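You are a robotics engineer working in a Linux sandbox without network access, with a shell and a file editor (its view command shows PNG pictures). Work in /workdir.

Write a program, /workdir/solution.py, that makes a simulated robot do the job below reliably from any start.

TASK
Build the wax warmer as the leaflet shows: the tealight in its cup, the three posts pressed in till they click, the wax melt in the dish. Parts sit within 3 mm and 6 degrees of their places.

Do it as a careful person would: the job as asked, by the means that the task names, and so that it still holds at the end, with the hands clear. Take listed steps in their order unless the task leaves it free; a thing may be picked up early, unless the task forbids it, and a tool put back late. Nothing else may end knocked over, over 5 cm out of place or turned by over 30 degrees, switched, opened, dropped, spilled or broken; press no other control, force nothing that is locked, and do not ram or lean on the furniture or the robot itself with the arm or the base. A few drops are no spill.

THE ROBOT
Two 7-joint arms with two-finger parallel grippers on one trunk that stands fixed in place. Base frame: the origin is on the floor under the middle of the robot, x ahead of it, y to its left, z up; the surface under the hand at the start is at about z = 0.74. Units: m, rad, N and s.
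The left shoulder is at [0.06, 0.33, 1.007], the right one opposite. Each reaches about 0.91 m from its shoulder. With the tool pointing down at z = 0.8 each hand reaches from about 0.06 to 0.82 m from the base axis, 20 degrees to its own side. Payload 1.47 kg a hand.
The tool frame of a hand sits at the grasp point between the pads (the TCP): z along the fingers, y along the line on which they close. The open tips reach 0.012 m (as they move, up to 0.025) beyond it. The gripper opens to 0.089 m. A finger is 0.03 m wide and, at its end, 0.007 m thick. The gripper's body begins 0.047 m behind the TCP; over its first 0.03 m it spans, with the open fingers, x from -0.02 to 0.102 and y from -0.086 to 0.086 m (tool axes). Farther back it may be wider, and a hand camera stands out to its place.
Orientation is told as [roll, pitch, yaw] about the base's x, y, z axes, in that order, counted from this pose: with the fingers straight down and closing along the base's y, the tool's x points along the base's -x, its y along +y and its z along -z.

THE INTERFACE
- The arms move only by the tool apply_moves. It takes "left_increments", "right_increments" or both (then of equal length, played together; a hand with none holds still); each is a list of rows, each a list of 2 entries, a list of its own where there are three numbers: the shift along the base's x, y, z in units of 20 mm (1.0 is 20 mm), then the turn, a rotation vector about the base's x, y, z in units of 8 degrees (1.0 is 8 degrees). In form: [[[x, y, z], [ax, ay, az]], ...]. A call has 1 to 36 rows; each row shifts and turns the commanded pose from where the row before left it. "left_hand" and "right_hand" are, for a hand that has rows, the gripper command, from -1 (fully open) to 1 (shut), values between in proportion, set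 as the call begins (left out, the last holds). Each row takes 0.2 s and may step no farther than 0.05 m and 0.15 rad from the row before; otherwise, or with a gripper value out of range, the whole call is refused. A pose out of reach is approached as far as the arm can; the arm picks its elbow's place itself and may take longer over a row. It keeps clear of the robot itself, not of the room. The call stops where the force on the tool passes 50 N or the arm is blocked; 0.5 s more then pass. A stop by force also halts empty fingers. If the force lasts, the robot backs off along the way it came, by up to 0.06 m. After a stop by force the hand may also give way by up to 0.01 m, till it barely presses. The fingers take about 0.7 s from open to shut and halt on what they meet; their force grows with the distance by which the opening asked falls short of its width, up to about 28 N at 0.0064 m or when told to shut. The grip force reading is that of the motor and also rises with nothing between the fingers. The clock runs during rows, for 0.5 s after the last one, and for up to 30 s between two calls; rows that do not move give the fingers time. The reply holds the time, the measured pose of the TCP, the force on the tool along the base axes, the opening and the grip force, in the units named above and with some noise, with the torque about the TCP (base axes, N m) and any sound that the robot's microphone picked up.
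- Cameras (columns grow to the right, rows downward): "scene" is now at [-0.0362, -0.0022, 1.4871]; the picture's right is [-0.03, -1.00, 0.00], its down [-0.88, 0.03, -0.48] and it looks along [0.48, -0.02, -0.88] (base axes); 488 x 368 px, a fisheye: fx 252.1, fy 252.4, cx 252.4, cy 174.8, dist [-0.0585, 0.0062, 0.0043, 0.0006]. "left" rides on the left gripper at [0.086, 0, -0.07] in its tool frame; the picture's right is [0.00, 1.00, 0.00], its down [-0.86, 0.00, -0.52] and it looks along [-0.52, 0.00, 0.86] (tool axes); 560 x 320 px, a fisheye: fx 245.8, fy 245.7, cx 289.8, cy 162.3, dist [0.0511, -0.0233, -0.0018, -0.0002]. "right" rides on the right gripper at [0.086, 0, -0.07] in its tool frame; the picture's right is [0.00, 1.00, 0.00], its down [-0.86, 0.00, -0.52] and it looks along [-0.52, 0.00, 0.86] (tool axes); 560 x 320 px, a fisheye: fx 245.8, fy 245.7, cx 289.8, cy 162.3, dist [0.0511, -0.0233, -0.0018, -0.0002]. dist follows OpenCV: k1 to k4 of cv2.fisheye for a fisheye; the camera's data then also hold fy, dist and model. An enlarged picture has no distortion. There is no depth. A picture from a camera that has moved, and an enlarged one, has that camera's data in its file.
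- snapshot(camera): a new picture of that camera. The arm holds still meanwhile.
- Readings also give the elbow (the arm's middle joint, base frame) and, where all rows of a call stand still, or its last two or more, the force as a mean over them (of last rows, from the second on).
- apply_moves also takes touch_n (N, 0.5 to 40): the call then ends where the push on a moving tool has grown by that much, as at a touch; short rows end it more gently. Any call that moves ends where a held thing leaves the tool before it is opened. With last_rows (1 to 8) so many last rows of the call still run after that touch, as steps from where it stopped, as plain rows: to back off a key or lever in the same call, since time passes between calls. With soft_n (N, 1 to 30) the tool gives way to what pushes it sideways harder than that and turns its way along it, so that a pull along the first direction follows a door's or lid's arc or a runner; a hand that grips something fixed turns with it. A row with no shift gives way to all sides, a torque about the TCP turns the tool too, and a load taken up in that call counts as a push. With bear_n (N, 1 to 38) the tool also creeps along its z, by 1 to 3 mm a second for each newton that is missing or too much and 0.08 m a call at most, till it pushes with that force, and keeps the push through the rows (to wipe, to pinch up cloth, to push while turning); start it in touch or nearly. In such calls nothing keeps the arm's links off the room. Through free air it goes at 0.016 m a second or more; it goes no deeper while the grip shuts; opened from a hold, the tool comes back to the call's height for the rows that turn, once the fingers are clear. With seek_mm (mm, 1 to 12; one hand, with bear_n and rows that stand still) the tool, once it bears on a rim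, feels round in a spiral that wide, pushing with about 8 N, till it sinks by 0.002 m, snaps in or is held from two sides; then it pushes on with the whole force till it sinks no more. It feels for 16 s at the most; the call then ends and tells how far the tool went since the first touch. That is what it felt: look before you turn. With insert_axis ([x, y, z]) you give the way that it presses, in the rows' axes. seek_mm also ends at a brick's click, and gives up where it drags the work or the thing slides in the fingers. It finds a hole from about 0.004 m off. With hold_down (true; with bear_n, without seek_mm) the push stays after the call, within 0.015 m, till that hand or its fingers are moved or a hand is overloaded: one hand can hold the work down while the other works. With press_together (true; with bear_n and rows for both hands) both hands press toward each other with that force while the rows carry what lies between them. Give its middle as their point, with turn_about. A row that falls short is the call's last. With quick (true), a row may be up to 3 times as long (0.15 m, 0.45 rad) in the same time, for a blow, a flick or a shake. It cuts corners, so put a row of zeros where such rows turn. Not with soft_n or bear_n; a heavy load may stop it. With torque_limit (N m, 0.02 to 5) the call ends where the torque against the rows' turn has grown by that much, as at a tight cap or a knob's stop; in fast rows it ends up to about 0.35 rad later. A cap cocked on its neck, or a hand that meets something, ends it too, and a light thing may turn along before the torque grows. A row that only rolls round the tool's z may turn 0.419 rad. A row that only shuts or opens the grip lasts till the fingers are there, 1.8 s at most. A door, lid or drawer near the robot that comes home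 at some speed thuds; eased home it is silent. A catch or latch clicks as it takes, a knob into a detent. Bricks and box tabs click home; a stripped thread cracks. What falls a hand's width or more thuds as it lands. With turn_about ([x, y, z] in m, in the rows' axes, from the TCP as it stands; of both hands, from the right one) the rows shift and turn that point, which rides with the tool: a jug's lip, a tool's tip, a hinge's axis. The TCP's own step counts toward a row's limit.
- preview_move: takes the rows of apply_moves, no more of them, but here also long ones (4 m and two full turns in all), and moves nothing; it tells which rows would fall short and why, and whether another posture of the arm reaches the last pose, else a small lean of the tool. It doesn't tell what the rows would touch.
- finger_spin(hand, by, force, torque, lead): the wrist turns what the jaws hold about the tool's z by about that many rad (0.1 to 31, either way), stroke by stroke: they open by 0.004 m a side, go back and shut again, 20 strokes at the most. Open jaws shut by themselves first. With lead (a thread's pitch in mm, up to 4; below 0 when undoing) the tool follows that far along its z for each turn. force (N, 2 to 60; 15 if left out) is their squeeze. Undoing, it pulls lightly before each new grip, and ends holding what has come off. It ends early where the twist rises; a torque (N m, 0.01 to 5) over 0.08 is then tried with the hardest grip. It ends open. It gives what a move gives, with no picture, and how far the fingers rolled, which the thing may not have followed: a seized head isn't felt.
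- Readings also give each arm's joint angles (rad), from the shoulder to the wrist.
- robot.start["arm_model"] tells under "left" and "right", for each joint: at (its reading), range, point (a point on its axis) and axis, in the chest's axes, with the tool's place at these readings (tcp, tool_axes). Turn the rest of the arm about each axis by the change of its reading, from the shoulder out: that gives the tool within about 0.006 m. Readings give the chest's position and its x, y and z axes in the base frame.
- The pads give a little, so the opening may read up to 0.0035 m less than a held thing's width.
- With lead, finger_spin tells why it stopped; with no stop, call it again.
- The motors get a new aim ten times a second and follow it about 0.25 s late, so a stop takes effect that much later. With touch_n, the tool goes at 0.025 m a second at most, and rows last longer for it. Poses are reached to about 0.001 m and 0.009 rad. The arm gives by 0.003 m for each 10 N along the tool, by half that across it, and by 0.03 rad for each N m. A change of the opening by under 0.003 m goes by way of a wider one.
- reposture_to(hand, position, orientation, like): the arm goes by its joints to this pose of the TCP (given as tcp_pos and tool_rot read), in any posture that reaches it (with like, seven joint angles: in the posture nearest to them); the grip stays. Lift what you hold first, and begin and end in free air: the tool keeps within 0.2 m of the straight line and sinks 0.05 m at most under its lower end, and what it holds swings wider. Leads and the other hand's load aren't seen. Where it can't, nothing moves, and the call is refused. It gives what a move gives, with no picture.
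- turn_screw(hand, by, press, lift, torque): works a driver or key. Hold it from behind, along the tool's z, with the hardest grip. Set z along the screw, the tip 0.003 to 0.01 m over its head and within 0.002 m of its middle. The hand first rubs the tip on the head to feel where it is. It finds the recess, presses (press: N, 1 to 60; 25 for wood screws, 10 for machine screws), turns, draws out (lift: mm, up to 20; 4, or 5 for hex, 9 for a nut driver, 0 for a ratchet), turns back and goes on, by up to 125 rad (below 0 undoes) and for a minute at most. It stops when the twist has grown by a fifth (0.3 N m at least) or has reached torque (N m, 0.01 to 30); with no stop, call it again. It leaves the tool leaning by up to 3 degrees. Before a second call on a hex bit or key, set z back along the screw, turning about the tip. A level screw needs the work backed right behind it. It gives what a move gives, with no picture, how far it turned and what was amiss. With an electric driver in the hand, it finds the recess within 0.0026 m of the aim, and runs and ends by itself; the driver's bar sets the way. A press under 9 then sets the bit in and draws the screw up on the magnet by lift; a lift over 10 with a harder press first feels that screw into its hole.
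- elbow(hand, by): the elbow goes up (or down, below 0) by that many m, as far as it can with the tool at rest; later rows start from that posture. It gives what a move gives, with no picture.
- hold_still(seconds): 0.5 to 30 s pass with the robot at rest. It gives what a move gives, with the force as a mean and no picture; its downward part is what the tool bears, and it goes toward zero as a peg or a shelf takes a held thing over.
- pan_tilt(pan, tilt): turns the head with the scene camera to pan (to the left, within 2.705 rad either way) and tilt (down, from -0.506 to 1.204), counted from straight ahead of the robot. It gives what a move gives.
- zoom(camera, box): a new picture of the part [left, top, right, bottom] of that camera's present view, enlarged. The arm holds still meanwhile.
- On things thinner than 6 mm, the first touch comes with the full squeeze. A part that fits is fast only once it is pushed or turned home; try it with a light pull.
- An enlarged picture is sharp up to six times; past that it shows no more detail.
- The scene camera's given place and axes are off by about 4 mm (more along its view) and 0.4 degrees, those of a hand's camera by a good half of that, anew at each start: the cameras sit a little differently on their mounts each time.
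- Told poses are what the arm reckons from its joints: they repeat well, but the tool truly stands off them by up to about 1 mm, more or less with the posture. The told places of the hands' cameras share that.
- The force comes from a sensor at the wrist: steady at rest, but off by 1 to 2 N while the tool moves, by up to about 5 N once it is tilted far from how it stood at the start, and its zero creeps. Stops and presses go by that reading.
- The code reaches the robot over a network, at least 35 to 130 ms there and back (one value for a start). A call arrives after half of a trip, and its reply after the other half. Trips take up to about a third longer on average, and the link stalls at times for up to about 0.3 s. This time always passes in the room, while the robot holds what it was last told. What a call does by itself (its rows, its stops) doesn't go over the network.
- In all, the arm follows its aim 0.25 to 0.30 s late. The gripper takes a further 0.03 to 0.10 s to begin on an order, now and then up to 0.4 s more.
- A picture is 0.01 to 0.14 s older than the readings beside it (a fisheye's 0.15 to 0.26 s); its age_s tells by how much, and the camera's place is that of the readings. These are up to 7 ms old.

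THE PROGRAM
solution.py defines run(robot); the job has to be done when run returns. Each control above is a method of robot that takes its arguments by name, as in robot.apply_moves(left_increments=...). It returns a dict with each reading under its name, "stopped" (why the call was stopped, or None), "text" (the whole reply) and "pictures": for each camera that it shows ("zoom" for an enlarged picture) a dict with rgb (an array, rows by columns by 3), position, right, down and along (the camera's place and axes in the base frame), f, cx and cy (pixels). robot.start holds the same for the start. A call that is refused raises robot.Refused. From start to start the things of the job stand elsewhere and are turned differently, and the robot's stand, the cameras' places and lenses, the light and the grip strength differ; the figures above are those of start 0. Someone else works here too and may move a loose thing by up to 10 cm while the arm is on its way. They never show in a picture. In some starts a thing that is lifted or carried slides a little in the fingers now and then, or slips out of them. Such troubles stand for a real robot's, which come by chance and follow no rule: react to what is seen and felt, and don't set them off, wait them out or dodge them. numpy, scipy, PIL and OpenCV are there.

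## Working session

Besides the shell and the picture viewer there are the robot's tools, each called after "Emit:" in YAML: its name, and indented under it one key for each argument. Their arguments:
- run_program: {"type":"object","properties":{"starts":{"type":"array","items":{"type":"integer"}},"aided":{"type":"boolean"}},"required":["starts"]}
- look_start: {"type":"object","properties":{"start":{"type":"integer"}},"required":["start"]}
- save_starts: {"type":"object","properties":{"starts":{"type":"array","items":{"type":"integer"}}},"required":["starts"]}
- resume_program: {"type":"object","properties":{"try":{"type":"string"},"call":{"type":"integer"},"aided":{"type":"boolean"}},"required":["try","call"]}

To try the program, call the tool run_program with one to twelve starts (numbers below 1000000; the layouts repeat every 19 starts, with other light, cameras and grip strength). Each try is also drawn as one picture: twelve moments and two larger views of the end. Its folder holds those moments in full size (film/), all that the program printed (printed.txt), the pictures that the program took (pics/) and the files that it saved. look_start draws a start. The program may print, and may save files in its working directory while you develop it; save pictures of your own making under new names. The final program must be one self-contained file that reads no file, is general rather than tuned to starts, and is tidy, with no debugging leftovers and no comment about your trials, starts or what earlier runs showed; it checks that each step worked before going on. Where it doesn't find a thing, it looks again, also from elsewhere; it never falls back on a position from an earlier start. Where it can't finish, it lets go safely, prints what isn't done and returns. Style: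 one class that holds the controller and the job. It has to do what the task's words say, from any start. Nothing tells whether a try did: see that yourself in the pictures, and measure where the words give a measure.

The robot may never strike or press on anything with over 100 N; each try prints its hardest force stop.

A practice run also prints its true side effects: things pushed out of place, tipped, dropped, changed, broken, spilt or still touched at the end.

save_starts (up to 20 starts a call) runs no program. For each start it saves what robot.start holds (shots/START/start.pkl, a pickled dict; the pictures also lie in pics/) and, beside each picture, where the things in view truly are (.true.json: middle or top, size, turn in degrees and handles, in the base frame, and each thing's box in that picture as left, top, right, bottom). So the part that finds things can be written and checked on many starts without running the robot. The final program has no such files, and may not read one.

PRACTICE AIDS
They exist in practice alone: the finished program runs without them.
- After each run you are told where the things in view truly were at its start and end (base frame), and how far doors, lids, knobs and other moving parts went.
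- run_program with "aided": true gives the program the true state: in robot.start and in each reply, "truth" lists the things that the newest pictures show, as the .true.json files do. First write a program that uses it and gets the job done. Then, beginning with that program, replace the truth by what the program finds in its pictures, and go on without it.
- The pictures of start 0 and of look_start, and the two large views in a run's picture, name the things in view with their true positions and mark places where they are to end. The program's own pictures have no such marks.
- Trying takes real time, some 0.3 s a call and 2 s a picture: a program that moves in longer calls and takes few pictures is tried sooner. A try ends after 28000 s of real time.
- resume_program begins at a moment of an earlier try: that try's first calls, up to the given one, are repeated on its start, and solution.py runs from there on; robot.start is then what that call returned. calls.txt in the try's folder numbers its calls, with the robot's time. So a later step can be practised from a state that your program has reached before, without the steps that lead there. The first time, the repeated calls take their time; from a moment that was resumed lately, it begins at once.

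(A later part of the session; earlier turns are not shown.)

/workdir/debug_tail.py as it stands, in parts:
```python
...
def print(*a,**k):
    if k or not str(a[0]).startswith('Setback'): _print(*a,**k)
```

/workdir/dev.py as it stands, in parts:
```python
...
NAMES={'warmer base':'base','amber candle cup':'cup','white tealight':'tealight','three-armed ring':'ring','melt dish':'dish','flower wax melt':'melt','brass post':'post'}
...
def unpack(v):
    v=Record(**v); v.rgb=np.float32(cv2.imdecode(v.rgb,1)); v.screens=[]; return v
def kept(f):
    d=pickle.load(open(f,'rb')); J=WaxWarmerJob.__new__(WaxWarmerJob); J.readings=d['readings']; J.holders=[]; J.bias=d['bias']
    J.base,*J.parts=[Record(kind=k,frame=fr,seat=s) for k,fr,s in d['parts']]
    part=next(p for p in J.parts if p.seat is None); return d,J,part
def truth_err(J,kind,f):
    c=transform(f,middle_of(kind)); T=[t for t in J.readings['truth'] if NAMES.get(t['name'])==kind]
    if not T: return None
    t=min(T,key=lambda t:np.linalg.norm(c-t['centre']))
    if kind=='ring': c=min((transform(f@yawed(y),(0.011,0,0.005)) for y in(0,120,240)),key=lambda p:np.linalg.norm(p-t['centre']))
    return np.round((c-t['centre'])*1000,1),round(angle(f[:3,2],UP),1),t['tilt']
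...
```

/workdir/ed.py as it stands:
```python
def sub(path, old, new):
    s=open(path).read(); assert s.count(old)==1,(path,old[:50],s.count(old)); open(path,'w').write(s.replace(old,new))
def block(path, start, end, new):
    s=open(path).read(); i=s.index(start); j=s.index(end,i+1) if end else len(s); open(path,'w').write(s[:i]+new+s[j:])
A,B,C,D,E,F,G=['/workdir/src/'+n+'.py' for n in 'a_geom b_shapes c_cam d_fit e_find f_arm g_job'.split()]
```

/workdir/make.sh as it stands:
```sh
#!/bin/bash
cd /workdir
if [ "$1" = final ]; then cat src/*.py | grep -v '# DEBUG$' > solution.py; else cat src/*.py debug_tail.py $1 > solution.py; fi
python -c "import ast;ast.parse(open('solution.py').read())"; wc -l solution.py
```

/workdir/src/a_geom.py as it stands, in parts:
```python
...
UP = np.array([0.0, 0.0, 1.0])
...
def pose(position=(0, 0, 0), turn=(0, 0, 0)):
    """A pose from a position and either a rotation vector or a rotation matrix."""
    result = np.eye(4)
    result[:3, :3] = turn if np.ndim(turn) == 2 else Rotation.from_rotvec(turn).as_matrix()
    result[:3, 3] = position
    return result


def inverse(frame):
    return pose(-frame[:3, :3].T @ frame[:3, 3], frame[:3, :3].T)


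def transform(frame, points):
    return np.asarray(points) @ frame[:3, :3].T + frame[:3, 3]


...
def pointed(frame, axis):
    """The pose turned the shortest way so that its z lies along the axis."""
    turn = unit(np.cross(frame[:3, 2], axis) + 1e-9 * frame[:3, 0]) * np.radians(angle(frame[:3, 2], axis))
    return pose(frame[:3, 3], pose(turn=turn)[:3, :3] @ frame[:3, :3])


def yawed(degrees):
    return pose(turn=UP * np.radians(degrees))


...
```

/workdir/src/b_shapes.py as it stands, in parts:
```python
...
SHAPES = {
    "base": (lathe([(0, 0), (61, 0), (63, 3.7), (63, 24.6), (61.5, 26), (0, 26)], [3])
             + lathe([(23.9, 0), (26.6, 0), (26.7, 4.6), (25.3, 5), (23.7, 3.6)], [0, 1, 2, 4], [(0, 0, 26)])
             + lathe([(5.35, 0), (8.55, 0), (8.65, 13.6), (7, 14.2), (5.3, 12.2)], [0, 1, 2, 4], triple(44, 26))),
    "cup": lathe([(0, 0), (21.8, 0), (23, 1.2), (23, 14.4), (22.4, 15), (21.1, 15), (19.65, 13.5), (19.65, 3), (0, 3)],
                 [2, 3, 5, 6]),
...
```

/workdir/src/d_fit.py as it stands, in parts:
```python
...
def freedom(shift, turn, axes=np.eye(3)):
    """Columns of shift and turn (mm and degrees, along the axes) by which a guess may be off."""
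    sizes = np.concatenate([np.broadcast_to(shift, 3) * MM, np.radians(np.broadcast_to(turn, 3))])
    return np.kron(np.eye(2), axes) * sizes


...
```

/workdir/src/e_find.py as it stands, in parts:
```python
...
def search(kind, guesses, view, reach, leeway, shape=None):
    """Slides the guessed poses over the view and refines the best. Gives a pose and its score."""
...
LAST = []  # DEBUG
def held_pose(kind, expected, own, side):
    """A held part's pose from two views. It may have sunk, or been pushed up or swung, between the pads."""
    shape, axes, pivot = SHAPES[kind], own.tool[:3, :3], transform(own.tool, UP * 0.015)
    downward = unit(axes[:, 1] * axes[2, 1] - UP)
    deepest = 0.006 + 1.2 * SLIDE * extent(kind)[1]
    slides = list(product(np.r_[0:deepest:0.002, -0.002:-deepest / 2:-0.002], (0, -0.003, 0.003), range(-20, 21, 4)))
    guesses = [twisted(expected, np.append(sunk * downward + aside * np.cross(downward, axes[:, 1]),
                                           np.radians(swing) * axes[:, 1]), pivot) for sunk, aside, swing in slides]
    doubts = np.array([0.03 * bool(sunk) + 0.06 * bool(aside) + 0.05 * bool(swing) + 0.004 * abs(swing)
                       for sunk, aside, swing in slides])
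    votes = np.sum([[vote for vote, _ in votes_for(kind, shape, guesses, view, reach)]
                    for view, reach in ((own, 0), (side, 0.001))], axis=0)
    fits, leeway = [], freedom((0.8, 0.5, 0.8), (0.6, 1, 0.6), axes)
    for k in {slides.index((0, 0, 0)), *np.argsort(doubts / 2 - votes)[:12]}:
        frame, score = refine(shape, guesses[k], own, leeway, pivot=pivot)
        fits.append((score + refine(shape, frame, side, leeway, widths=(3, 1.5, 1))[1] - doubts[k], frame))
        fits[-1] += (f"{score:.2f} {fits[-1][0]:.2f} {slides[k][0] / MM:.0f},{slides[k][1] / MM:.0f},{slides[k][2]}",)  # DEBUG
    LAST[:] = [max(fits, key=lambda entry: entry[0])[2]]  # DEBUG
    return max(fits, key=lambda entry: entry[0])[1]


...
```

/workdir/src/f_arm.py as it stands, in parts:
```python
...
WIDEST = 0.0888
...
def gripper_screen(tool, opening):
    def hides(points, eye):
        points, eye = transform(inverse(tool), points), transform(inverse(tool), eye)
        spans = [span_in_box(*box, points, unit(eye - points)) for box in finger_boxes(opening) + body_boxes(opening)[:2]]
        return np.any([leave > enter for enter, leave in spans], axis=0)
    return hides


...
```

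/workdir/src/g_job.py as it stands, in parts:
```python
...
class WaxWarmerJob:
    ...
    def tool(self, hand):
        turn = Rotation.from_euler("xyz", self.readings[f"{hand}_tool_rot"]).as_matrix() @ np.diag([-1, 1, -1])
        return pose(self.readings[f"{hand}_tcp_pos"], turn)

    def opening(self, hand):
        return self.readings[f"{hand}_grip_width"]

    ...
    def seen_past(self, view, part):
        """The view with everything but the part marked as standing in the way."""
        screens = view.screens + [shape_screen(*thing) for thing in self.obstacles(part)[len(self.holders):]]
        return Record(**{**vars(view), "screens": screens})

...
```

View /workdir/pics/m.png

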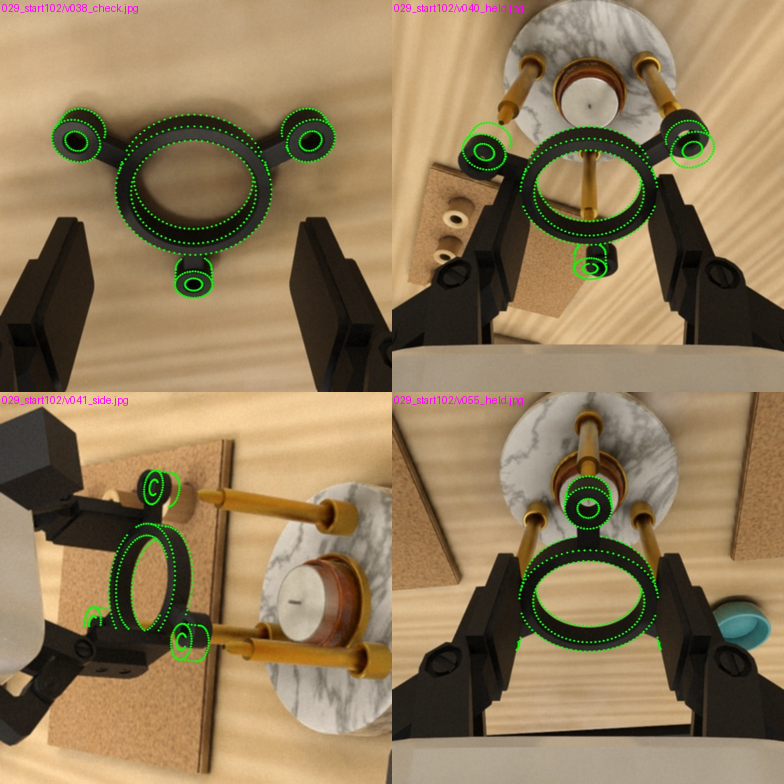

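```bash
cd /workdir && cp -r src old/src_029 && python - <<'P'
from ed import *
sub(E,'''    """A held part's pose from two views. It may have sunk, or been pushed up or swung, between the pads."""
    shape, axes, pivot = SHAPES[kind], own.tool[:3, :3], transform(own.tool, UP * 0.015)
''','''    """A held part's pose from two views. It may have sunk, risen, swung or spun between the pads."""
    shape, axes, pivot = SHAPES[kind], own.tool[:3, :3], transform(own.tool, UP * 0.015)
    if kind == "ring":
        spun, _ = search(kind, [expected @ yawed(spin) for spin in range(-24, 25, 3)], own, 0.006, freedom(3, 3))
        expected = pose(expected[:3, 3], pointed(spun, expected[:3, 2])[:3, :3])
''')
P
cat > t12.py <<'P'
from dev import *
for f in sorted(glob.glob(sys.argv[1])):
    d,J,part=kept(f); h=d['hand']; k=d['kind']
    if k!='ring': continue
    own,side=unpack(d['own']),unpack(d['side'])
    own.screens=[gripper_screen(own.tool,J.opening(h))]; side.screens=own.screens+[gripper_screen(side.tool,WIDEST)]; side=J.seen_past(side,part)
    e0=own.tool@inverse(d['grasp']); t=time.time()
    fr=held_pose(k,e0,own,side); r=truth_err(J,k,fr)
    T=[t for t in J.readings['truth'] if NAMES.get(t['name'])=='ring'][0]
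    y=(np.degrees(np.arctan2(fr[1,0],fr[0,0]))-T['yaw']-90+60)%120-60
    print(f[5:-9],*LAST,*r,round(y,1),f'{time.time()-t:.1f}s',flush=True)
P
timeout 550 python t12.py 'runs/02[459]_*/k*_held.pkl'
```

```text
024_start37/k288 0.64 1.25 0,0,0 [ 0.6  0.4 -0.3] 0.2 0 -0.1 4.4s
024_start41/k274 0.67 1.28 0,0,0 [-0.1 -0.6  1.2] 0.2 0 -0.0 4.4s
024_start44/k271 0.68 1.29 0,0,0 [-0.1  1.2  1.1] 0.3 1 -0.5 3.3s
024_start49/k273 0.66 1.35 0,0,0 [-0.7 -0.4  0.3] 0.6 0 0.0 3.0s
024_start52/k296 0.59 1.25 0,0,0 [-0.5 -0.5  0.4] 0.1 0 0.5 3.1s
024_start54/k269 0.52 1.17 0,0,0 [ 0.3 -0.  -0.3] 1.2 0 -0.4 2.9s
025_start58/k272 0.62 1.12 0,0,0 [1.1 0.8 0.8] 0.6 179 59.9 3.4s
025_start59/k278 0.19 0.30 -2,0,20 [ 1.8 -2.7 -2.9] 22.1 30 -3.2 3.0s
025_start59/k285 0.46 0.67 -2,0,8 [ 2.1 -0.7  0.7] 8.1 8 5.4 3.2s
025_start59/k292 0.53 1.25 0,0,0 [1.7 0.8 0.3] 0.7 1 -0.2 4.3s
025_start59/k299 0.56 1.28 0,0,0 [1.5 0.6 0.8] 1.2 1 -0.4 4.3s
025_start59/k306 0.58 1.30 0,0,0 [1.1 0.  0.4] 0.8 0 0.3 3.6s
025_start59/k315 0.55 1.26 0,0,0 [ 0.6  0.1 -0.1] 29.6 29 3.4 3.4s
025_start59/k341 0.67 1.39 0,0,0 [1.2 0.6 0.2] 0.5 0 -0.1 3.1s
025_start67/k267 0.65 1.32 0,0,0 [-0.2 -0.3  0.3] 0.3 1 -0.4 3.1s
025_start72/k253 0.75 1.39 0,0,0 [0.7 1.1 1.5] 0.5 0 0.3 3.2s
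029_start100/k186 0.66 1.23 0,0,0 [0.6 1.7 0.9] 0.6 1 -0.3 3.3s
029_start101/k196 0.62 1.27 0,0,0 [-1.1 -0.8  1.5] 0.3 0 -0.2 4.0s
029_start102/k187 0.63 1.17 0,0,0 [ 0.1 -0.9  1. ] 0.3 0 -0.1 4.2s
029_start102/k194 0.62 1.18 0,0,0 [-0.6 -0.5  1. ] 0.3 0 0.2 3.7s
029_start102/k201 0.63 1.18 0,0,0 [-0.3 -0.7  0.9] 0.1 0 -0.3 3.3s
029_start102/k210 0.65 1.25 0,0,0 [-0.3 -0.6  0.6] 0.1 0 0.2 3.2s
029_start102/k254 0.60 1.22 0,0,0 [ 0.1 -0.6  1. ] 0.3 0 -0.2 3.6s
029_start103/k196 0.63 1.17 0,0,0 [ 0.5 -0.3  0.4] 0.1 0 0.4 3.7s
029_start113/k200 0.64 1.30 0,0,0 [-0.3 -0.3  1.3] 0.4 1 0.1 5.8s
029_start95/k184 0.60 1.16 0,0,0 [-0.1  0.2 -0.1] 0.5 0 -0.3 5.9s
029_start96/k194 0.61 1.29 0,0,0 [ 0.5 -0.3  0.1] 0.1 1 -0.0 6.3s
029_start97/k183 0.52 1.19 0,0,0 [-1.3 -1.   0.5] 1.3 0 -0.0 5.6s
029_start98/k202 0.65 1.26 0,0,0 [-0.2  0.7  0.8] 0.4 1 0.3 4.8s
029_start99/k182 0.56 1.20 0,0,0 [-0.9  0.4 -0.6] 0.7 1 -0.3 4.9s
```

```bash
cd /workdir && ./brief.sh runs/029_start97 runs/029_start96 runs/029_start101 runs/029_start103
```

```text
== runs/029_start97 589s c254
242s c95 held 0.58 1.01 26,0,0 [ 1.7 -0.9 -26. ] | err [-2.9 -0.3 -2. ] tilt 1.1 0 v019
252s c97 down post gap 0 short -3.0 snap [-2.5, 1.4, 0.5]
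316s c123 held 0.60 1.12 20,0,0 [ 1.3 -0.7 -20.7] | err [-1.2 -0.6 0.2] tilt 0.6 0 v026
372s c152 held 0.55 1.09 0,0,0 [0. 0.1 0.1] | err [-3.1 -0.7 -0.2] tilt 0.2 1 v033
380s c154 down post gap 0 short 8.8 [0.1, -0.3, -1.1]
479s c199 plan right True 1 6.6 lean 40 40 cost 0.0
570s c242 held 0.54 1.14 0,0,0 [ 1. 0.9 -0. ] | err [ 0.1 -0.6 -0.5] tilt 0.9 2 yaw 8.8 v054
589s c254 VERDICT OK cu 0.0,-0,0 te 0.0,0,0 ri 0.0,0,0 di 0.0,0,0 me 1.0,0,0 po -0.1,0,0 po -0.6,0,0 po 0.0,0,0 t 476.8
== runs/029_start96 612s c263
243s c97 down post gap 0 short 10.3 [-0.4, 0.2, 0.6]
380s c148 spot post 0.33 | err [ 2.6 2.4 -0.4] tilt 0.7 0
612s c263 VERDICT OK cu 1.0,-0,0 te 0.0,0,0 ri -0.7,0,0 di 1.0,0,0 me 1.4,0,0 po 0.0,0,0 po -0.2,0,0 po 0.1,0,0 t 483.0
== runs/029_start101 632s c266
237s c97 down post gap 0 short 9.9 [-0.1, -0.3, -0.5]
318s c119 spot post 0.33 | err [ 2.3 -0.1 -0.4] tilt 0.7 0
387s c137 down post gap 0 short 10.7 [-0.2, 0.0, -0.1]
389s c138 down post gap 0 short 10.7 [0.0, 0.0, -0.6]
632s c266 VERDICT OK cu 1.0,-0,0 te 1.0,0,0 ri 0.7,0,0 di 0.0,0,0 me 0.0,0,0 po -0.8,0,0 po 0.6,0,0 po -0.0,0,0 t 498.1
== runs/029_start103 608s c266
237s c98 down post gap 0 short 10.6 [-0.3, 0.3, -0.4]
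315s c120 spot post 0.33 | err [ 5.4 2.2 -0.5] tilt 0.4 0
423s c167 down post gap 0 short 10.2 [-0.2, 0.1, -0.5]
608s c266 VERDICT OK cu 0.0,-0,0 te 1.0,0,0 ri 0.2,0,0 di 0.0,0,0 me 1.0,0,0 po 0.6,0,0 po -0.7,0,0 po 0.6,0,0 t 494.2
```

```bash
cd /workdir && ./make.sh
```

```text
1532 solution.py
```

Emit:
run_program:
  starts: [104,105,106,107,108,109,110,111,112]
  aided: true

```text
start 104: the program ran to its end; ended at 513 s after 268 calls; force stops 0; side effects: none; picture: runs/030_start104/film.png
truly, at the start (base frame, m): warmer base middle [0.656, -0.048, 0.76], turned -106.0 degrees; amber candle cup middle [0.732, -0.296, 0.756], turned -178.0 degrees; white tealight middle [0.739, -0.378, 0.759], turned -54.0 degrees; three-armed ring middle [0.508, 0.102, 0.75], turned -108.0 degrees; melt dish middle [0.527, -0.161, 0.752], turned -107.0 degrees; flower wax melt middle [0.468, -0.372, 0.749], turned 40.0 degrees; brass post middle [0.687, 0.215, 0.794], turned 90.0 degrees; brass post middle [0.687, 0.155, 0.794], turned 90.0 degrees; brass post middle [0.687, 0.095, 0.794], turned 90.0 degrees; post board middle [0.625, 0.155, 0.754], turned -90.0 degrees; dish board middle [0.628, -0.29, 0.744], turned -89.0 degrees
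truly, at the end (base frame, m): warmer base middle [0.656, -0.048, 0.76], turned -106.0 degrees; amber candle cup middle [0.656, -0.048, 0.773], turned -103.0 degrees; white tealight middle [0.656, -0.048, 0.782], turned -27.0 degrees; three-armed ring middle [0.654, -0.038, 0.849], turned 15.0 degrees; melt dish middle [0.657, -0.047, 0.859], turned -92.0 degrees; flower wax melt middle [0.657, -0.047, 0.867], turned 74.0 degrees; brass post middle [0.645, -0.005, 0.812], turned 75.0 degrees; brass post middle [0.699, -0.06, 0.812], turned 74.0 degrees; brass post middle [0.625, -0.079, 0.812], turned 74.0 degrees; teal t-shirt middle [0.623, 0.484, 0.79], its own corners (two of the hem, then the upper outer ends) [[0.722, 0.441, 0.746], [0.69, 0.46, 0.745], [0.72, 0.524, 0.775], [0.72, 0.509, 0.748]], the middle of its top edge [0.565, 0.506, 0.822], 12% lying open; washing basket middle [0.62, 0.49, 0.782], turned -90.0 degrees; dish board middle [0.628, -0.29, 0.744], turned -89.0 degrees; folded teal t-shirt middle [0.679, -0.629, 0.769], turned -89.0 degrees; folded teal t-shirt middle [0.696, -0.624, 0.749], turned -91.0 degrees; post board middle [0.625, 0.155, 0.754], turned -90.0 degrees
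The wax warmer is built.

start 105: the program ran to its end; ended at 501 s after 254 calls; force stops 0; side effects: none; picture: runs/030_start105/film.png
truly, at the start (base frame, m): warmer base middle [0.702, -0.071, 0.76], turned -17.0 degrees; amber candle cup middle [0.523, -0.046, 0.747], turned -129.0 degrees; white tealight middle [0.629, -0.302, 0.761], turned 71.0 degrees; three-armed ring middle [0.593, 0.167, 0.754], turned 178.0 degrees; melt dish middle [0.761, -0.362, 0.761], turned -80.0 degrees; flower wax melt middle [0.673, -0.417, 0.749], turned -88.0 degrees; brass post middle [0.737, 0.215, 0.794], turned 90.0 degrees; brass post middle [0.737, 0.155, 0.794], turned 90.0 degrees; brass post middle [0.737, 0.095, 0.794], turned 90.0 degrees; post board middle [0.675, 0.155, 0.754], turned -90.0 degrees; teal t-shirt middle [0.673, 0.484, 0.79], its own corners (two of the hem, then the upper outer ends) [[0.772, 0.441, 0.746], [0.74, 0.46, 0.745], [0.77, 0.524, 0.775], [0.77, 0.509, 0.748]], the middle of its top edge [0.615, 0.506, 0.822], 12% lying open; washing basket middle [0.67, 0.49, 0.782], turned -90.0 degrees
truly, at the end (base frame, m): warmer base middle [0.702, -0.071, 0.76], turned -17.0 degrees; amber candle cup middle [0.702, -0.071, 0.773], turned -117.0 degrees; white tealight middle [0.702, -0.072, 0.782], turned 100.0 degrees; three-armed ring middle [0.691, -0.073, 0.849], turned 103.0 degrees; melt dish middle [0.703, -0.071, 0.859], turned -52.0 degrees; flower wax melt middle [0.702, -0.071, 0.867], turned -47.0 degrees; brass post middle [0.715, -0.029, 0.812], turned 73.0 degrees; brass post middle [0.732, -0.103, 0.812], turned 72.0 degrees; brass post middle [0.659, -0.081, 0.812], turned 72.0 degrees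; teal t-shirt middle [0.673, 0.484, 0.79], its own corners (two of the hem, then the upper outer ends) [[0.772, 0.441, 0.746], [0.74, 0.46, 0.745], [0.77, 0.524, 0.775], [0.77, 0.509, 0.748]], the middle of its top edge [0.615, 0.506, 0.822], 12% lying open; washing basket middle [0.67, 0.49, 0.782], turned -90.0 degrees; dish board middle [0.675, -0.285, 0.744], turned -90.0 degrees; folded teal t-shirt middle [0.729, -0.629, 0.769], turned -89.0 degrees
The wax warmer is built.

start 106: the program ran to its end; ended at 472 s after 252 calls; force stops 0; side effects: none; picture: runs/030_start106/film.png
truly, at the start (base frame, m): warmer base middle [0.615, -0.03, 0.76], turned -85.0 degrees; amber candle cup middle [0.729, -0.114, 0.747], turned 13.0 degrees; white tealight middle [0.641, -0.169, 0.761], turned -31.0 degrees; three-armed ring middle [0.485, -0.057, 0.745], turned -94.0 degrees; melt dish middle [0.667, -0.242, 0.761], turned 10.0 degrees; flower wax melt middle [0.591, -0.367, 0.749], turned -20.0 degrees; brass post middle [0.687, 0.265, 0.794], turned 90.0 degrees; brass post middle [0.687, 0.205, 0.794], turned 90.0 degrees; brass post middle [0.687, 0.145, 0.794], turned 90.0 degrees; post board middle [0.625, 0.205, 0.754], turned -90.0 degrees; dish board middle [0.625, -0.235, 0.744], turned -90.0 degrees; teal t-shirt middle [0.623, 0.534, 0.79], its own corners (two of the hem, then the upper outer ends) [[0.722, 0.491, 0.746], [0.69, 0.51, 0.745], [0.72, 0.574, 0.775], [0.72, 0.559, 0.748]], the middle of its top edge [0.564, 0.556, 0.822], 12% lying open; washing basket middle [0.62, 0.54, 0.782], turned -90.0 degrees
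truly, at the end (base frame, m): warmer base middle [0.615, -0.03, 0.76], turned -85.0 degrees; amber candle cup middle [0.615, -0.03, 0.773], turned 33.0 degrees; white tealight middle [0.615, -0.03, 0.782], turned -11.0 degrees; three-armed ring middle [0.626, -0.028, 0.849], turned -85.0 degrees; melt dish middle [0.615, -0.028, 0.859], turned 30.0 degrees; flower wax melt middle [0.615, -0.029, 0.867], turned 19.0 degrees; brass post middle [0.659, -0.026, 0.812], turned 65.0 degrees; brass post middle [0.596, -0.069, 0.812], turned 64.0 degrees; brass post middle [0.59, 0.006, 0.812], turned 80.0 degrees; teal t-shirt middle [0.623, 0.534, 0.79], its own corners (two of the hem, then the upper outer ends) [[0.722, 0.491, 0.746], [0.69, 0.51, 0.745], [0.72, 0.574, 0.775], [0.72, 0.559, 0.748]], the middle of its top edge [0.564, 0.556, 0.822], 12% lying open; washing basket middle [0.62, 0.54, 0.782], turned -90.0 degrees; folded teal t-shirt middle [0.679, -0.579, 0.769], turned -89.0 degrees; dish board middle [0.625, -0.235, 0.744], turned -90.0 degrees; folded teal t-shirt middle [0.696, -0.574, 0.749], turned -91.0 degrees; post board middle [0.625, 0.205, 0.754], turned -90.0 degrees
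The wax warmer is built.

start 107: the program ran to its end; ended at 463 s after 264 calls; force stops 0; side effects: none; picture: runs/030_start107/film.png
truly, at the start (base frame, m): warmer base middle [0.581, -0.082, 0.76], turned -88.0 degrees; amber candle cup middle [0.55, -0.236, 0.755], turned -34.0 degrees; white tealight middle [0.63, -0.461, 0.752], turned 118.0 degrees; three-armed ring middle [0.404, -0.071, 0.745], turned 31.0 degrees; melt dish middle [0.504, -0.321, 0.761], turned -6.0 degrees; flower wax melt middle [0.388, -0.216, 0.749], turned -96.0 degrees; brass post middle [0.637, 0.165, 0.794], turned 90.0 degrees; brass post middle [0.637, 0.105, 0.794], turned 90.0 degrees; brass post middle [0.637, 0.045, 0.794], turned 90.0 degrees; teal t-shirt middle [0.573, 0.434, 0.79], its own corners (two of the hem, then the upper outer ends) [[0.672, 0.391, 0.746], [0.64, 0.41, 0.745], [0.67, 0.474, 0.775], [0.67, 0.459, 0.748]], the middle of its top edge [0.515, 0.456, 0.822], 12% lying open; dish board middle [0.575, -0.335, 0.744], turned -90.0 degrees; washing basket middle [0.57, 0.44, 0.782], turned -90.0 degrees
truly, at the end (base frame, m): warmer base middle [0.581, -0.082, 0.76], turned -88.0 degrees; amber candle cup middle [0.581, -0.082, 0.773], turned -20.0 degrees; white tealight middle [0.582, -0.081, 0.782], turned 119.0 degrees; three-armed ring middle [0.576, -0.073, 0.849], turned 32.0 degrees; melt dish middle [0.582, -0.082, 0.859], turned 26.0 degrees; flower wax melt middle [0.582, -0.083, 0.867], turned -73.0 degrees; brass post middle [0.625, -0.08, 0.812], turned 62.0 degrees; brass post middle [0.561, -0.121, 0.812], turned 77.0 degrees; brass post middle [0.558, -0.044, 0.812], turned 76.0 degrees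; teal t-shirt middle [0.573, 0.434, 0.79], its own corners (two of the hem, then the upper outer ends) [[0.672, 0.391, 0.746], [0.64, 0.41, 0.745], [0.67, 0.474, 0.775], [0.67, 0.459, 0.748]], the middle of its top edge [0.515, 0.456, 0.822], 12% lying open; washing basket middle [0.57, 0.44, 0.782], turned -90.0 degrees; dish board middle [0.575, -0.335, 0.744], turned -90.0 degrees; folded teal t-shirt middle [0.629, -0.679, 0.769], turned -89.0 degrees; folded teal t-shirt middle [0.646, -0.674, 0.749], turned -91.0 degrees
The wax warmer is built.

start 108: the program ran to its end; ended at 477 s after 260 calls; force stops 0; side effects: none; picture: runs/030_start108/film.png
truly, at the start (base frame, m): warmer base middle [0.587, 0.001, 0.76], turned 172.0 degrees; amber candle cup middle [0.368, -0.327, 0.747], turned 73.0 degrees; white tealight middle [0.536, -0.246, 0.761], turned 56.0 degrees; three-armed ring middle [0.382, 0.122, 0.745], turned -31.0 degrees; melt dish middle [0.615, -0.142, 0.761], turned 22.0 degrees; flower wax melt middle [0.461, -0.205, 0.754], turned 58.0 degrees; brass post middle [0.637, 0.265, 0.794], turned 90.0 degrees; brass post middle [0.637, 0.205, 0.794], turned 90.0 degrees; brass post middle [0.637, 0.145, 0.794], turned 90.0 degrees; dish board middle [0.575, -0.235, 0.744], turned -90.0 degrees; post board middle [0.575, 0.205, 0.754], turned -90.0 degrees
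truly, at the end (base frame, m): warmer base middle [0.587, 0.001, 0.76], turned 172.0 degrees; amber candle cup middle [0.587, 0.002, 0.773], turned 50.0 degrees; white tealight middle [0.587, 0.002, 0.782], turned 75.0 degrees; three-armed ring middle [0.598, 0.005, 0.849], turned -68.0 degrees; melt dish middle [0.588, 0.0, 0.859], turned 47.0 degrees; flower wax melt middle [0.588, 0.0, 0.867], turned 5.0 degrees; brass post middle [0.628, 0.017, 0.812], turned 67.0 degrees; brass post middle [0.581, -0.042, 0.812], turned 66.0 degrees; brass post middle [0.553, 0.028, 0.812], turned 67.0 degrees; teal t-shirt middle [0.573, 0.534, 0.79], its own corners (two of the hem, then the upper outer ends) [[0.672, 0.491, 0.746], [0.64, 0.51, 0.745], [0.67, 0.574, 0.775], [0.67, 0.559, 0.748]], the middle of its top edge [0.514, 0.556, 0.822], 12% lying open; washing basket middle [0.57, 0.54, 0.782], turned -90.0 degrees; folded teal t-shirt middle [0.629, -0.579, 0.769], turned -89.0 degrees; folded teal t-shirt middle [0.646, -0.574, 0.749], turned -91.0 degrees; dish board middle [0.575, -0.235, 0.744], turned -90.0 degrees; post board middle [0.575, 0.205, 0.754], turned -90.0 degrees
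The wax warmer is built.

start 109: the program ran to its end; ended at 506 s after 282 calls; force stops 0; side effects: none; picture: runs/030_start109/film.png
truly, at the start (base frame, m): warmer base middle [0.471, -0.079, 0.76], turned -177.0 degrees; amber candle cup middle [0.629, -0.28, 0.756], turned -28.0 degrees; white tealight middle [0.527, -0.26, 0.761], turned 17.0 degrees; three-armed ring middle [0.392, 0.156, 0.748], turned 18.0 degrees; melt dish middle [0.39, -0.362, 0.752], turned 93.0 degrees; flower wax melt middle [0.583, -0.143, 0.749], turned -47.0 degrees; brass post middle [0.576, 0.214, 0.794], turned 101.0 degrees; brass post middle [0.587, 0.155, 0.794], turned 101.0 degrees; brass post middle [0.598, 0.096, 0.794], turned 101.0 degrees; dish board middle [0.579, -0.289, 0.744], turned -88.0 degrees; post board middle [0.526, 0.144, 0.754], turned -79.0 degrees
truly, at the end (base frame, m): warmer base middle [0.471, -0.079, 0.76], turned -177.0 degrees; amber candle cup middle [0.471, -0.079, 0.773], turned -10.0 degrees; white tealight middle [0.472, -0.078, 0.782], turned 44.0 degrees; three-armed ring middle [0.481, -0.073, 0.849], turned -57.0 degrees; melt dish middle [0.472, -0.079, 0.859], turned 127.0 degrees; flower wax melt middle [0.472, -0.078, 0.867], turned -57.0 degrees; brass post middle [0.474, -0.123, 0.812], turned 72.0 degrees; brass post middle [0.508, -0.055, 0.812], turned 73.0 degrees; brass post middle [0.432, -0.059, 0.812], turned 93.0 degrees; teal t-shirt middle [0.573, 0.484, 0.79], its own corners (two of the hem, then the upper outer ends) [[0.672, 0.441, 0.746], [0.64, 0.46, 0.745], [0.67, 0.524, 0.775], [0.67, 0.509, 0.748]], the middle of its top edge [0.515, 0.506, 0.822], 12% lying open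; washing basket middle [0.57, 0.49, 0.782], turned -90.0 degrees; dish board middle [0.579, -0.289, 0.744], turned -88.0 degrees; folded teal t-shirt middle [0.629, -0.629, 0.769], turned -89.0 degrees; folded teal t-shirt middle [0.646, -0.624, 0.749], turned -91.0 degrees; post board middle [0.526, 0.144, 0.754], turned -79.0 degrees
The wax warmer is built.

start 110: the program ran to its end; ended at 455 s after 259 calls; force stops 0; side effects: none; picture: runs/030_start110/film.png
truly, at the start (base frame, m): warmer base middle [0.598, 0.041, 0.76], turned -103.0 degrees; amber candle cup middle [0.478, -0.204, 0.756], turned -9.0 degrees; white tealight middle [0.474, 0.005, 0.752], turned 172.0 degrees; three-armed ring middle [0.513, 0.339, 0.754], turned -89.0 degrees; melt dish middle [0.666, -0.237, 0.761], turned -103.0 degrees; flower wax melt middle [0.559, -0.185, 0.758], turned -122.0 degrees; brass post middle [0.637, 0.315, 0.794], turned 90.0 degrees; brass post middle [0.637, 0.255, 0.794], turned 90.0 degrees; brass post middle [0.637, 0.195, 0.794], turned 90.0 degrees; dish board middle [0.575, -0.185, 0.744], turned -90.0 degrees; teal t-shirt middle [0.573, 0.584, 0.79], its own corners (two of the hem, then the upper outer ends) [[0.673, 0.541, 0.746], [0.64, 0.559, 0.745], [0.67, 0.624, 0.775], [0.67, 0.609, 0.748]], the middle of its top edge [0.515, 0.606, 0.822], 12% lying open; washing basket middle [0.57, 0.59, 0.782], turned -90.0 degrees
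truly, at the end (base frame, m): warmer base middle [0.599, 0.041, 0.76], turned -103.0 degrees; amber candle cup middle [0.599, 0.041, 0.773], turned 9.0 degrees; white tealight middle [0.599, 0.042, 0.782], turned -174.0 degrees; three-armed ring middle [0.609, 0.039, 0.849], turned -103.0 degrees; melt dish middle [0.599, 0.042, 0.859], turned -86.0 degrees; flower wax melt middle [0.598, 0.041, 0.867], turned -103.0 degrees; brass post middle [0.586, 0.083, 0.812], turned 62.0 degrees; brass post middle [0.569, 0.009, 0.812], turned 61.0 degrees; brass post middle [0.642, 0.032, 0.812], turned 78.0 degrees; teal t-shirt middle [0.573, 0.584, 0.79], its own corners (two of the hem, then the upper outer ends) [[0.673, 0.541, 0.746], [0.64, 0.559, 0.745], [0.67, 0.624, 0.775], [0.67, 0.609, 0.748]], the middle of its top edge [0.515, 0.606, 0.822], 12% lying open; folded teal t-shirt middle [0.629, -0.529, 0.769], turned -89.0 degrees; washing basket middle [0.57, 0.59, 0.782], turned -90.0 degrees; folded teal t-shirt middle [0.646, -0.524, 0.749], turned -91.0 degrees; post board middle [0.575, 0.255, 0.754], turned -90.0 degrees; dish board middle [0.575, -0.185, 0.744], turned -90.0 degrees
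The wax warmer is built.

start 111: the program ran to its end; ended at 462 s after 249 calls; force stops 0; side effects: none; picture: runs/030_start111/film.png
truly, at the start (base frame, m): warmer base middle [0.702, -0.132, 0.76], turned -69.0 degrees; amber candle cup middle [0.755, -0.286, 0.756], turned 69.0 degrees; white tealight middle [0.55, -0.069, 0.752], turned 131.0 degrees; three-armed ring middle [0.562, 0.132, 0.752], turned -162.0 degrees; melt dish middle [0.665, -0.4, 0.761], turned 115.0 degrees; flower wax melt middle [0.553, -0.168, 0.749], turned 141.0 degrees; brass post middle [0.737, 0.165, 0.794], turned 90.0 degrees; brass post middle [0.737, 0.105, 0.794], turned 90.0 degrees; brass post middle [0.737, 0.045, 0.794], turned 90.0 degrees; post board middle [0.675, 0.105, 0.754], turned -90.0 degrees; teal t-shirt middle [0.673, 0.434, 0.79], its own corners (two of the hem, then the upper outer ends) [[0.772, 0.391, 0.746], [0.74, 0.41, 0.745], [0.77, 0.474, 0.775], [0.77, 0.459, 0.748]], the middle of its top edge [0.615, 0.456, 0.822], 12% lying open; dish board middle [0.684, -0.357, 0.744], turned -93.0 degrees
truly, at the end (base frame, m): warmer base middle [0.702, -0.132, 0.76], turned -69.0 degrees; amber candle cup middle [0.703, -0.132, 0.773], turned 90.0 degrees; white tealight middle [0.703, -0.132, 0.782], turned 122.0 degrees; three-armed ring middle [0.701, -0.143, 0.849], turned 171.0 degrees; melt dish middle [0.703, -0.132, 0.859], turned 150.0 degrees; flower wax melt middle [0.702, -0.132, 0.867], turned 141.0 degrees; brass post middle [0.695, -0.176, 0.812], turned 81.0 degrees; brass post middle [0.743, -0.117, 0.812], turned 80.0 degrees; brass post middle [0.668, -0.105, 0.812], turned 96.0 degrees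; teal t-shirt middle [0.673, 0.434, 0.79], its own corners (two of the hem, then the upper outer ends) [[0.772, 0.391, 0.746], [0.74, 0.41, 0.745], [0.77, 0.474, 0.775], [0.77, 0.459, 0.748]], the middle of its top edge [0.615, 0.456, 0.822], 12% lying open; washing basket middle [0.67, 0.44, 0.782], turned -90.0 degrees; dish board middle [0.684, -0.357, 0.744], turned -93.0 degrees
The wax warmer is built.

start 112: the program ran to its end; ended at 561 s after 293 calls; force stops 0; side effects: none; picture: runs/030_start112/film.png
truly, at the start (base frame, m): warmer base middle [0.497, 0.019, 0.76], turned 9.0 degrees; amber candle cup middle [0.556, -0.23, 0.756], turned 118.0 degrees; white tealight middle [0.385, -0.124, 0.752], turned 158.0 degrees; three-armed ring middle [0.666, -0.024, 0.745], turned -4.0 degrees; melt dish middle [0.66, -0.327, 0.761], turned 138.0 degrees; flower wax melt middle [0.6, -0.11, 0.749], turned -130.0 degrees; brass post middle [0.637, 0.265, 0.794], turned 90.0 degrees; brass post middle [0.637, 0.205, 0.794], turned 90.0 degrees; brass post middle [0.637, 0.145, 0.794], turned 90.0 degrees; dish board middle [0.584, -0.247, 0.744], turned -96.0 degrees; post board middle [0.575, 0.205, 0.754], turned -90.0 degrees
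truly, at the end (base frame, m): warmer base middle [0.497, 0.019, 0.76], turned 9.0 degrees; amber candle cup middle [0.497, 0.019, 0.773], turned 127.0 degrees; white tealight middle [0.497, 0.019, 0.782], turned 163.0 degrees; three-armed ring middle [0.495, 0.03, 0.849], turned 9.0 degrees; melt dish middle [0.497, 0.02, 0.859], turned 177.0 degrees; flower wax melt middle [0.497, 0.019, 0.867], turned -110.0 degrees; brass post middle [0.538, 0.003, 0.812], turned -11.0 degrees; brass post middle [0.49, 0.062, 0.812], turned 69.0 degrees; brass post middle [0.463, -0.009, 0.812], turned 69.0 degrees; teal t-shirt middle [0.573, 0.534, 0.79], its own corners (two of the hem, then the upper outer ends) [[0.672, 0.491, 0.746], [0.64, 0.51, 0.745], [0.67, 0.574, 0.775], [0.67, 0.559, 0.748]], the middle of its top edge [0.514, 0.556, 0.822], 12% lying open; washing basket middle [0.57, 0.54, 0.782], turned -90.0 degrees; folded teal t-shirt middle [0.629, -0.579, 0.769], turned -89.0 degrees; dish board middle [0.584, -0.247, 0.744], turned -96.0 degrees; folded teal t-shirt middle [0.646, -0.574, 0.749], turned -91.0 degrees; post board middle [0.575, 0.205, 0.754], turned -90.0 degrees
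The wax warmer is built.
```

```bash
cd /workdir && ./brief.sh runs/030_*; sed -i 's/^PLAN=.*/PLAN=dict(post=(0,1))/' h_drop.py; cat h_drop.py | head -4
```

```text
== runs/030_start104 530s c268
124s c56 check 0.01649629944543757 | err [-26.4 54.3 5.2] tilt 24.7 0 v010
126s c58 SETBACK the tealight has moved
281s c139 down post gap 0 short 10.0 [-0.6, 0.0, -1.4]
283s c140 down post gap 0 short 9.2 [-0.6, -0.4, -2.0]
385s c185 plan left True 5 5.8 lean 27 30 cost 0.0
530s c268 VERDICT OK cu 0.0,-0,0 te 0.0,0,0 ri -0.8,0,0 di 1.4,0,0 me 1.4,0,0 po 0.4,0,0 po 0.6,0,0 po -0.2,0,0 t 513.2
== runs/030_start105 537s c254
275s c125 held 0.67 1.21 -4,0,0 [ 0.9 -0.6 3.2] | err [0.8 0. 2.3] tilt 0.8 1 v026
281s c127 down post gap 0 short 10.4 [-0.2, 0.0, -0.3]
337s c155 held 0.62 1.15 -4,0,0 [ 0.6 -0.6 2.7] | err [0.3 0.5 1.9] tilt 0.1 0 v033
537s c254 VERDICT OK cu 0.0,-0,0 te 1.0,0,0 ri 0.2,0,0 di 1.0,0,0 me 0.0,0,0 po -0.0,0,0 po -0.1,0,0 po 0.1,0,0 t 500.7
== runs/030_start106 526s c252
209s c96 down post gap 0 short 9.7 [-1.1, -0.1, -0.2]
267s c124 held 0.60 1.16 -4,0,0 [ 0.3 -0.2 2.9] | err [-0.1 -0.7 1. ] tilt 0.8 0 v026
335s c155 down post gap 0 short 9.8 [-0.7, 0.4, -0.3]
526s c252 VERDICT OK cu 0.0,-0,0 te 0.0,0,0 ri 0.2,0,0 di 2.0,0,0 me 1.0,0,0 po 0.2,0,0 po -0.6,0,0 po -0.2,0,0 t 471.4
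== runs/030_start107 506s c264
456s c230 check 0.007868637639908098 | err [-75.6 -33.2 0.3] tilt 0.4 0 yaw -2.3 v052
458s c232 SETBACK the melt has moved
506s c264 VERDICT OK cu 0.0,-0,0 te 1.4,0,0 ri -0.7,0,0 di 1.0,0,0 me 1.4,0,0 po 0.0,0,0 po -0.2,0,0 po 0.4,0,0 t 463.2
== runs/030_start108 538s c260
272s c129 down post gap 0 short 9.8 [-0.7, 0.0, -0.8]
340s c159 down post gap 0 short 10.0 [-0.4, 0.3, -0.9]
538s c260 VERDICT OK cu 1.0,-0,0 te 1.0,0,0 ri 0.7,0,0 di 1.4,0,0 me 1.4,0,0 po 0.0,0,0 po -0.6,0,0 po -0.6,0,0 t 476.9
== runs/030_start109 530s c282
257s c125 down post gap 0 short 11.0 [-0.1, 0.1, -0.6]
313s c153 held 0.62 0.99 20,0,0 [ 0.4 -0. -17.7] | err [-1.6 0.7 -1.5] tilt 0.8 0 v033
419s c208 SETBACK stopped in row 6 (right hand): the held thing left the tool; the commanded pose is now the measured one
481s c248 check 0.02537618937462975 | err [-19.7 -55.2 0.3] tilt 0.4 0 yaw 0.3 v054
483s c250 SETBACK the melt has moved
530s c282 VERDICT OK cu 0.0,-0,0 te 1.4,0,0 ri 0.7,0,0 di 1.0,0,0 me 1.4,0,0 po 0.1,0,0 po 0.1,0,0 po -0.2,0,0 t 505.5
== runs/030_start110 499s c259
207s c98 down post gap 0 short 10.7 [-0.8, 0.1, 0.0]
263s c127 held 0.62 1.02 -4,0,0 [ 1.3 -0.7 2.8] | err [0.3 0.9 1.9] tilt 0.4 1 v026
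270s c129 down post gap 0 short 10.2 [0.2, 0.0, -0.5]
327s c159 down post gap 0 short 10.0 [0.1, 0.0, -0.7]
335s c165 SETBACK the left hand fell short
499s c259 VERDICT OK cu 0.0,-0,0 te 1.0,0,0 ri -0.8,0,0 di 1.0,0,0 me 1.0,0,0 po -0.0,0,0 po -0.1,0,0 po -0.1,0,0 t 454.8
== runs/030_start111 500s c249
237s c111 plan left True 2 5.4 lean 31 30 cost 0.0
476s c235 base 0.46 | err [ 0.6 -2.4 -3.2] tilt 0.2 0 yaw -0.2 v053
494s c245 base 0.54 | err [ 0.6 -2.7 -1.6] tilt 0.3 0 yaw -0.3 v056
500s c249 VERDICT OK cu 1.0,-0,0 te 1.0,0,0 ri 0.0,0,0 di 1.0,0,0 me 0.0,0,0 po 0.6,0,0 po -0.3,0,0 po -0.6,0,0 t 462.4
== runs/030_start112 611s c293
190s c92 heard thud
193s c94 SETBACK stopped in row 17 (left hand): the held thing left the tool; the commanded pose is now the measured one
196s c97 seated 0.21 [ 1.2 -1.5 -0.1] 2.7 | err [-64.6 -67.7 63.4] tilt 2.7 97 v019
196s c97 SETBACK the post isn't in its seat
203s c100 inspect left post 0.26 | err [-91.2 -36. 29.9] tilt 90.0 97 v020
209s c103 second left post 0.23 | err [-93.3 -33.4 16.9] tilt 80.9 97 v021
245s c109 spot post 0.46 | err [-6. 17.9 18.7] tilt 58.1 97
257s c111 inspect left post 0.52 | err [1.3 1.4 4. ] tilt 99.2 97 v022
265s c113 second left post 0.56 | err [-0.3 2.6 -1.4] tilt 97.5 97 v023
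266s c113 plan left True 9 22.9 lean 54 45 cost 9.0
316s c136 press [0. 0. 0.] 0 [0.2, 1.0, 1.7]
439s c193 down post gap 0 short 10.0 [0.4, -0.3, -0.3]
611s c293 VERDICT OK cu 0.0,-0,0 te 0.0,0,0 ri 0.2,0,0 di 1.0,0,0 me 0.0,0,0 po 0.0,0,0 po -0.4,0,0 po 0.0,0,0 t 560.4
import os,re as _re
_rng=np.random.default_rng()
PLAN=dict(post=(0,1))
_DROPPED=set()
```

```bash
cd /workdir && sed -n '/c113 plan/,/c150/p' runs/030_start112/log.txt | head -30; echo; grep -E ' c1(5[0-9]|6[0-9]|7[0-5]) ' runs/030_start110/log.txt; sed -n 158,172p runs/030_start110/calls.txt
```

```text
266s c113 plan left True 9 22.9 lean 54 45 cost 9.0
271s c115 check 0.74 | err [-0.4  0.7 -0. ] tilt 97.7 97 v024
275s c117 grip 0.0099 26.8 [ 0.3 -0.3  0.2] [0.3, 0.1, -0.2]
284s c122 base 0.62 | err [-0.2  1.2  0.5] tilt 0.0 0 yaw 0.5 v025
289s c125 sidebase 0.59 [-0.4  1.4  0.1]
297s c125 held 0.56 1.06 0,0,0 [-0.1 -0.3 -0.9] | err [-0.3  1.7 -0.2] tilt 0.5 1 v026
297s c125 side | err [-0.3  1.7 -0.2] tilt 0.5 1 v027
304s c127 down True gap 13.1 short 0.3 [0.4, -0.1, -0.3]
310s c132 base 0.57 | err [-0.9  1.   0.8] tilt 0.1 0 yaw 0.5 v028
311s c133 seated 0.77 [ 0.4 -0.1  0.5] 0.3 | err [-0.4  1.5 -0.1] tilt 0.2 0 v029
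316s c136 heard snap
316s c136 press [0. 0. 0.] 0 [0.2, 1.0, 1.7]
320s c140 base 0.61 | err [-0.8  1.4  0.6] tilt 0.0 0 yaw 0.4 v030
321s c141 seated 0.77 [ 0.2 -0.4  0.1] 0.2 | err [-0.5  1.7  0.4] tilt 0.2 0 v031
338s c149 inspect left post 0.75 | err [-1.   1.8  0.1] tilt 0.3 0 v032
342s c149 plan left True 1 0.4 lean 0 0 cost 0.0
345s c152 check 0.69 | err [-1.7  2.1 -0.3] tilt 0.1 0 v033
350s c154 grip 0.0097 27.1 [0.1 0.  0. ] [0.4, 0.1, 0.2]
357s c159 base 0.64 | err [-0.4  1.4  0.6] tilt 0.1 0 yaw 0.4 v034
362s c162 sidebase 0.54 [-0.8  1.5  0.3]
380s c162 held 0.76 1.11 -2,0,0 [ 0.5 -0.4  1.4] | err [-0.6  1.5  0.2] tilt 0.4 0 v035
380s c162 side | err [-0.6  1.5  0.2] tilt 0.4 0 v036
388s c164 heard snap
388s c164 down post gap 0 short -0.4 snap [0.1, 0.1, 0.7]
393s c170 base 0.62 | err [-0.3  1.4  0.7] tilt 0.0 0 yaw 0.3 v037
394s c171 seated 0.71 [ 0.  -0.3 -0.1] 0.2 | err [-0.5  1.6  0.3] tilt 0.2 0 v038
406s c179 inspect left post 0.75 | err [-0.9  1.8 -0.2] tilt 0.4 0 v039
407s c179 plan left True 1 0.7 lean 0 0 cost 0.0
409s c181 check 0.64 | err [-1.4  1.9 -0.3] tilt 0.2 0 v040
412s c183 grip 0.0097 27.0 [-0.2  0.1 -0.3] [0.2, 0.1, 0.5]

310s c154 base 0.6 | err [0.6 0.8 1.8] tilt 0.2 0 yaw 0.1 v032
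314s c157 sidebase 0.5 [2.  1.6 2.3]
320s c157 held 0.58 1.30 0,0,0 [ 0.6 -0.2  1.5] | err [-0.7  0.9  0.7] tilt 0.5 1 v033
320s c157 side | err [-0.7  0.9  0.7] tilt 0.5 1 v034
327s c159 down post gap 0 short 10.0  [0.1, 0.0, -0.7]
329s c160 down post gap 0 short -0.2  [-1.3, 1.7, 6.8]
330s c161 heard snap
330s c161 down post gap 0 short -1.2 snap [-5.9, 4.9, 16.1]
335s c165 SETBACK the left hand fell short
338s c168 base 0.59 | err [0.9 0.7 1.5] tilt 0.2 0 yaw 0.1 v035
339s c169 seated 0.76 [-0.7  0.3 -0.7] 0.1 | err [0.2 0.7 0.5] tilt 0.1 0 v036
158 279.8 s apply_moves
159 282.4 s apply_moves
160 285.0 s apply_moves
161 286.6 s apply_moves
162 289.4 s apply_moves
163 291.4 s apply_moves
164 293.2 s apply_moves
165 295.1 s apply_moves
166 296.8 s reposture_to
167 298.2 s apply_moves
168 298.2 s zoom
169 298.5 s zoom
170 302.5 s apply_moves
171 303.4 s reposture_to
172 303.4 s snapshot
```

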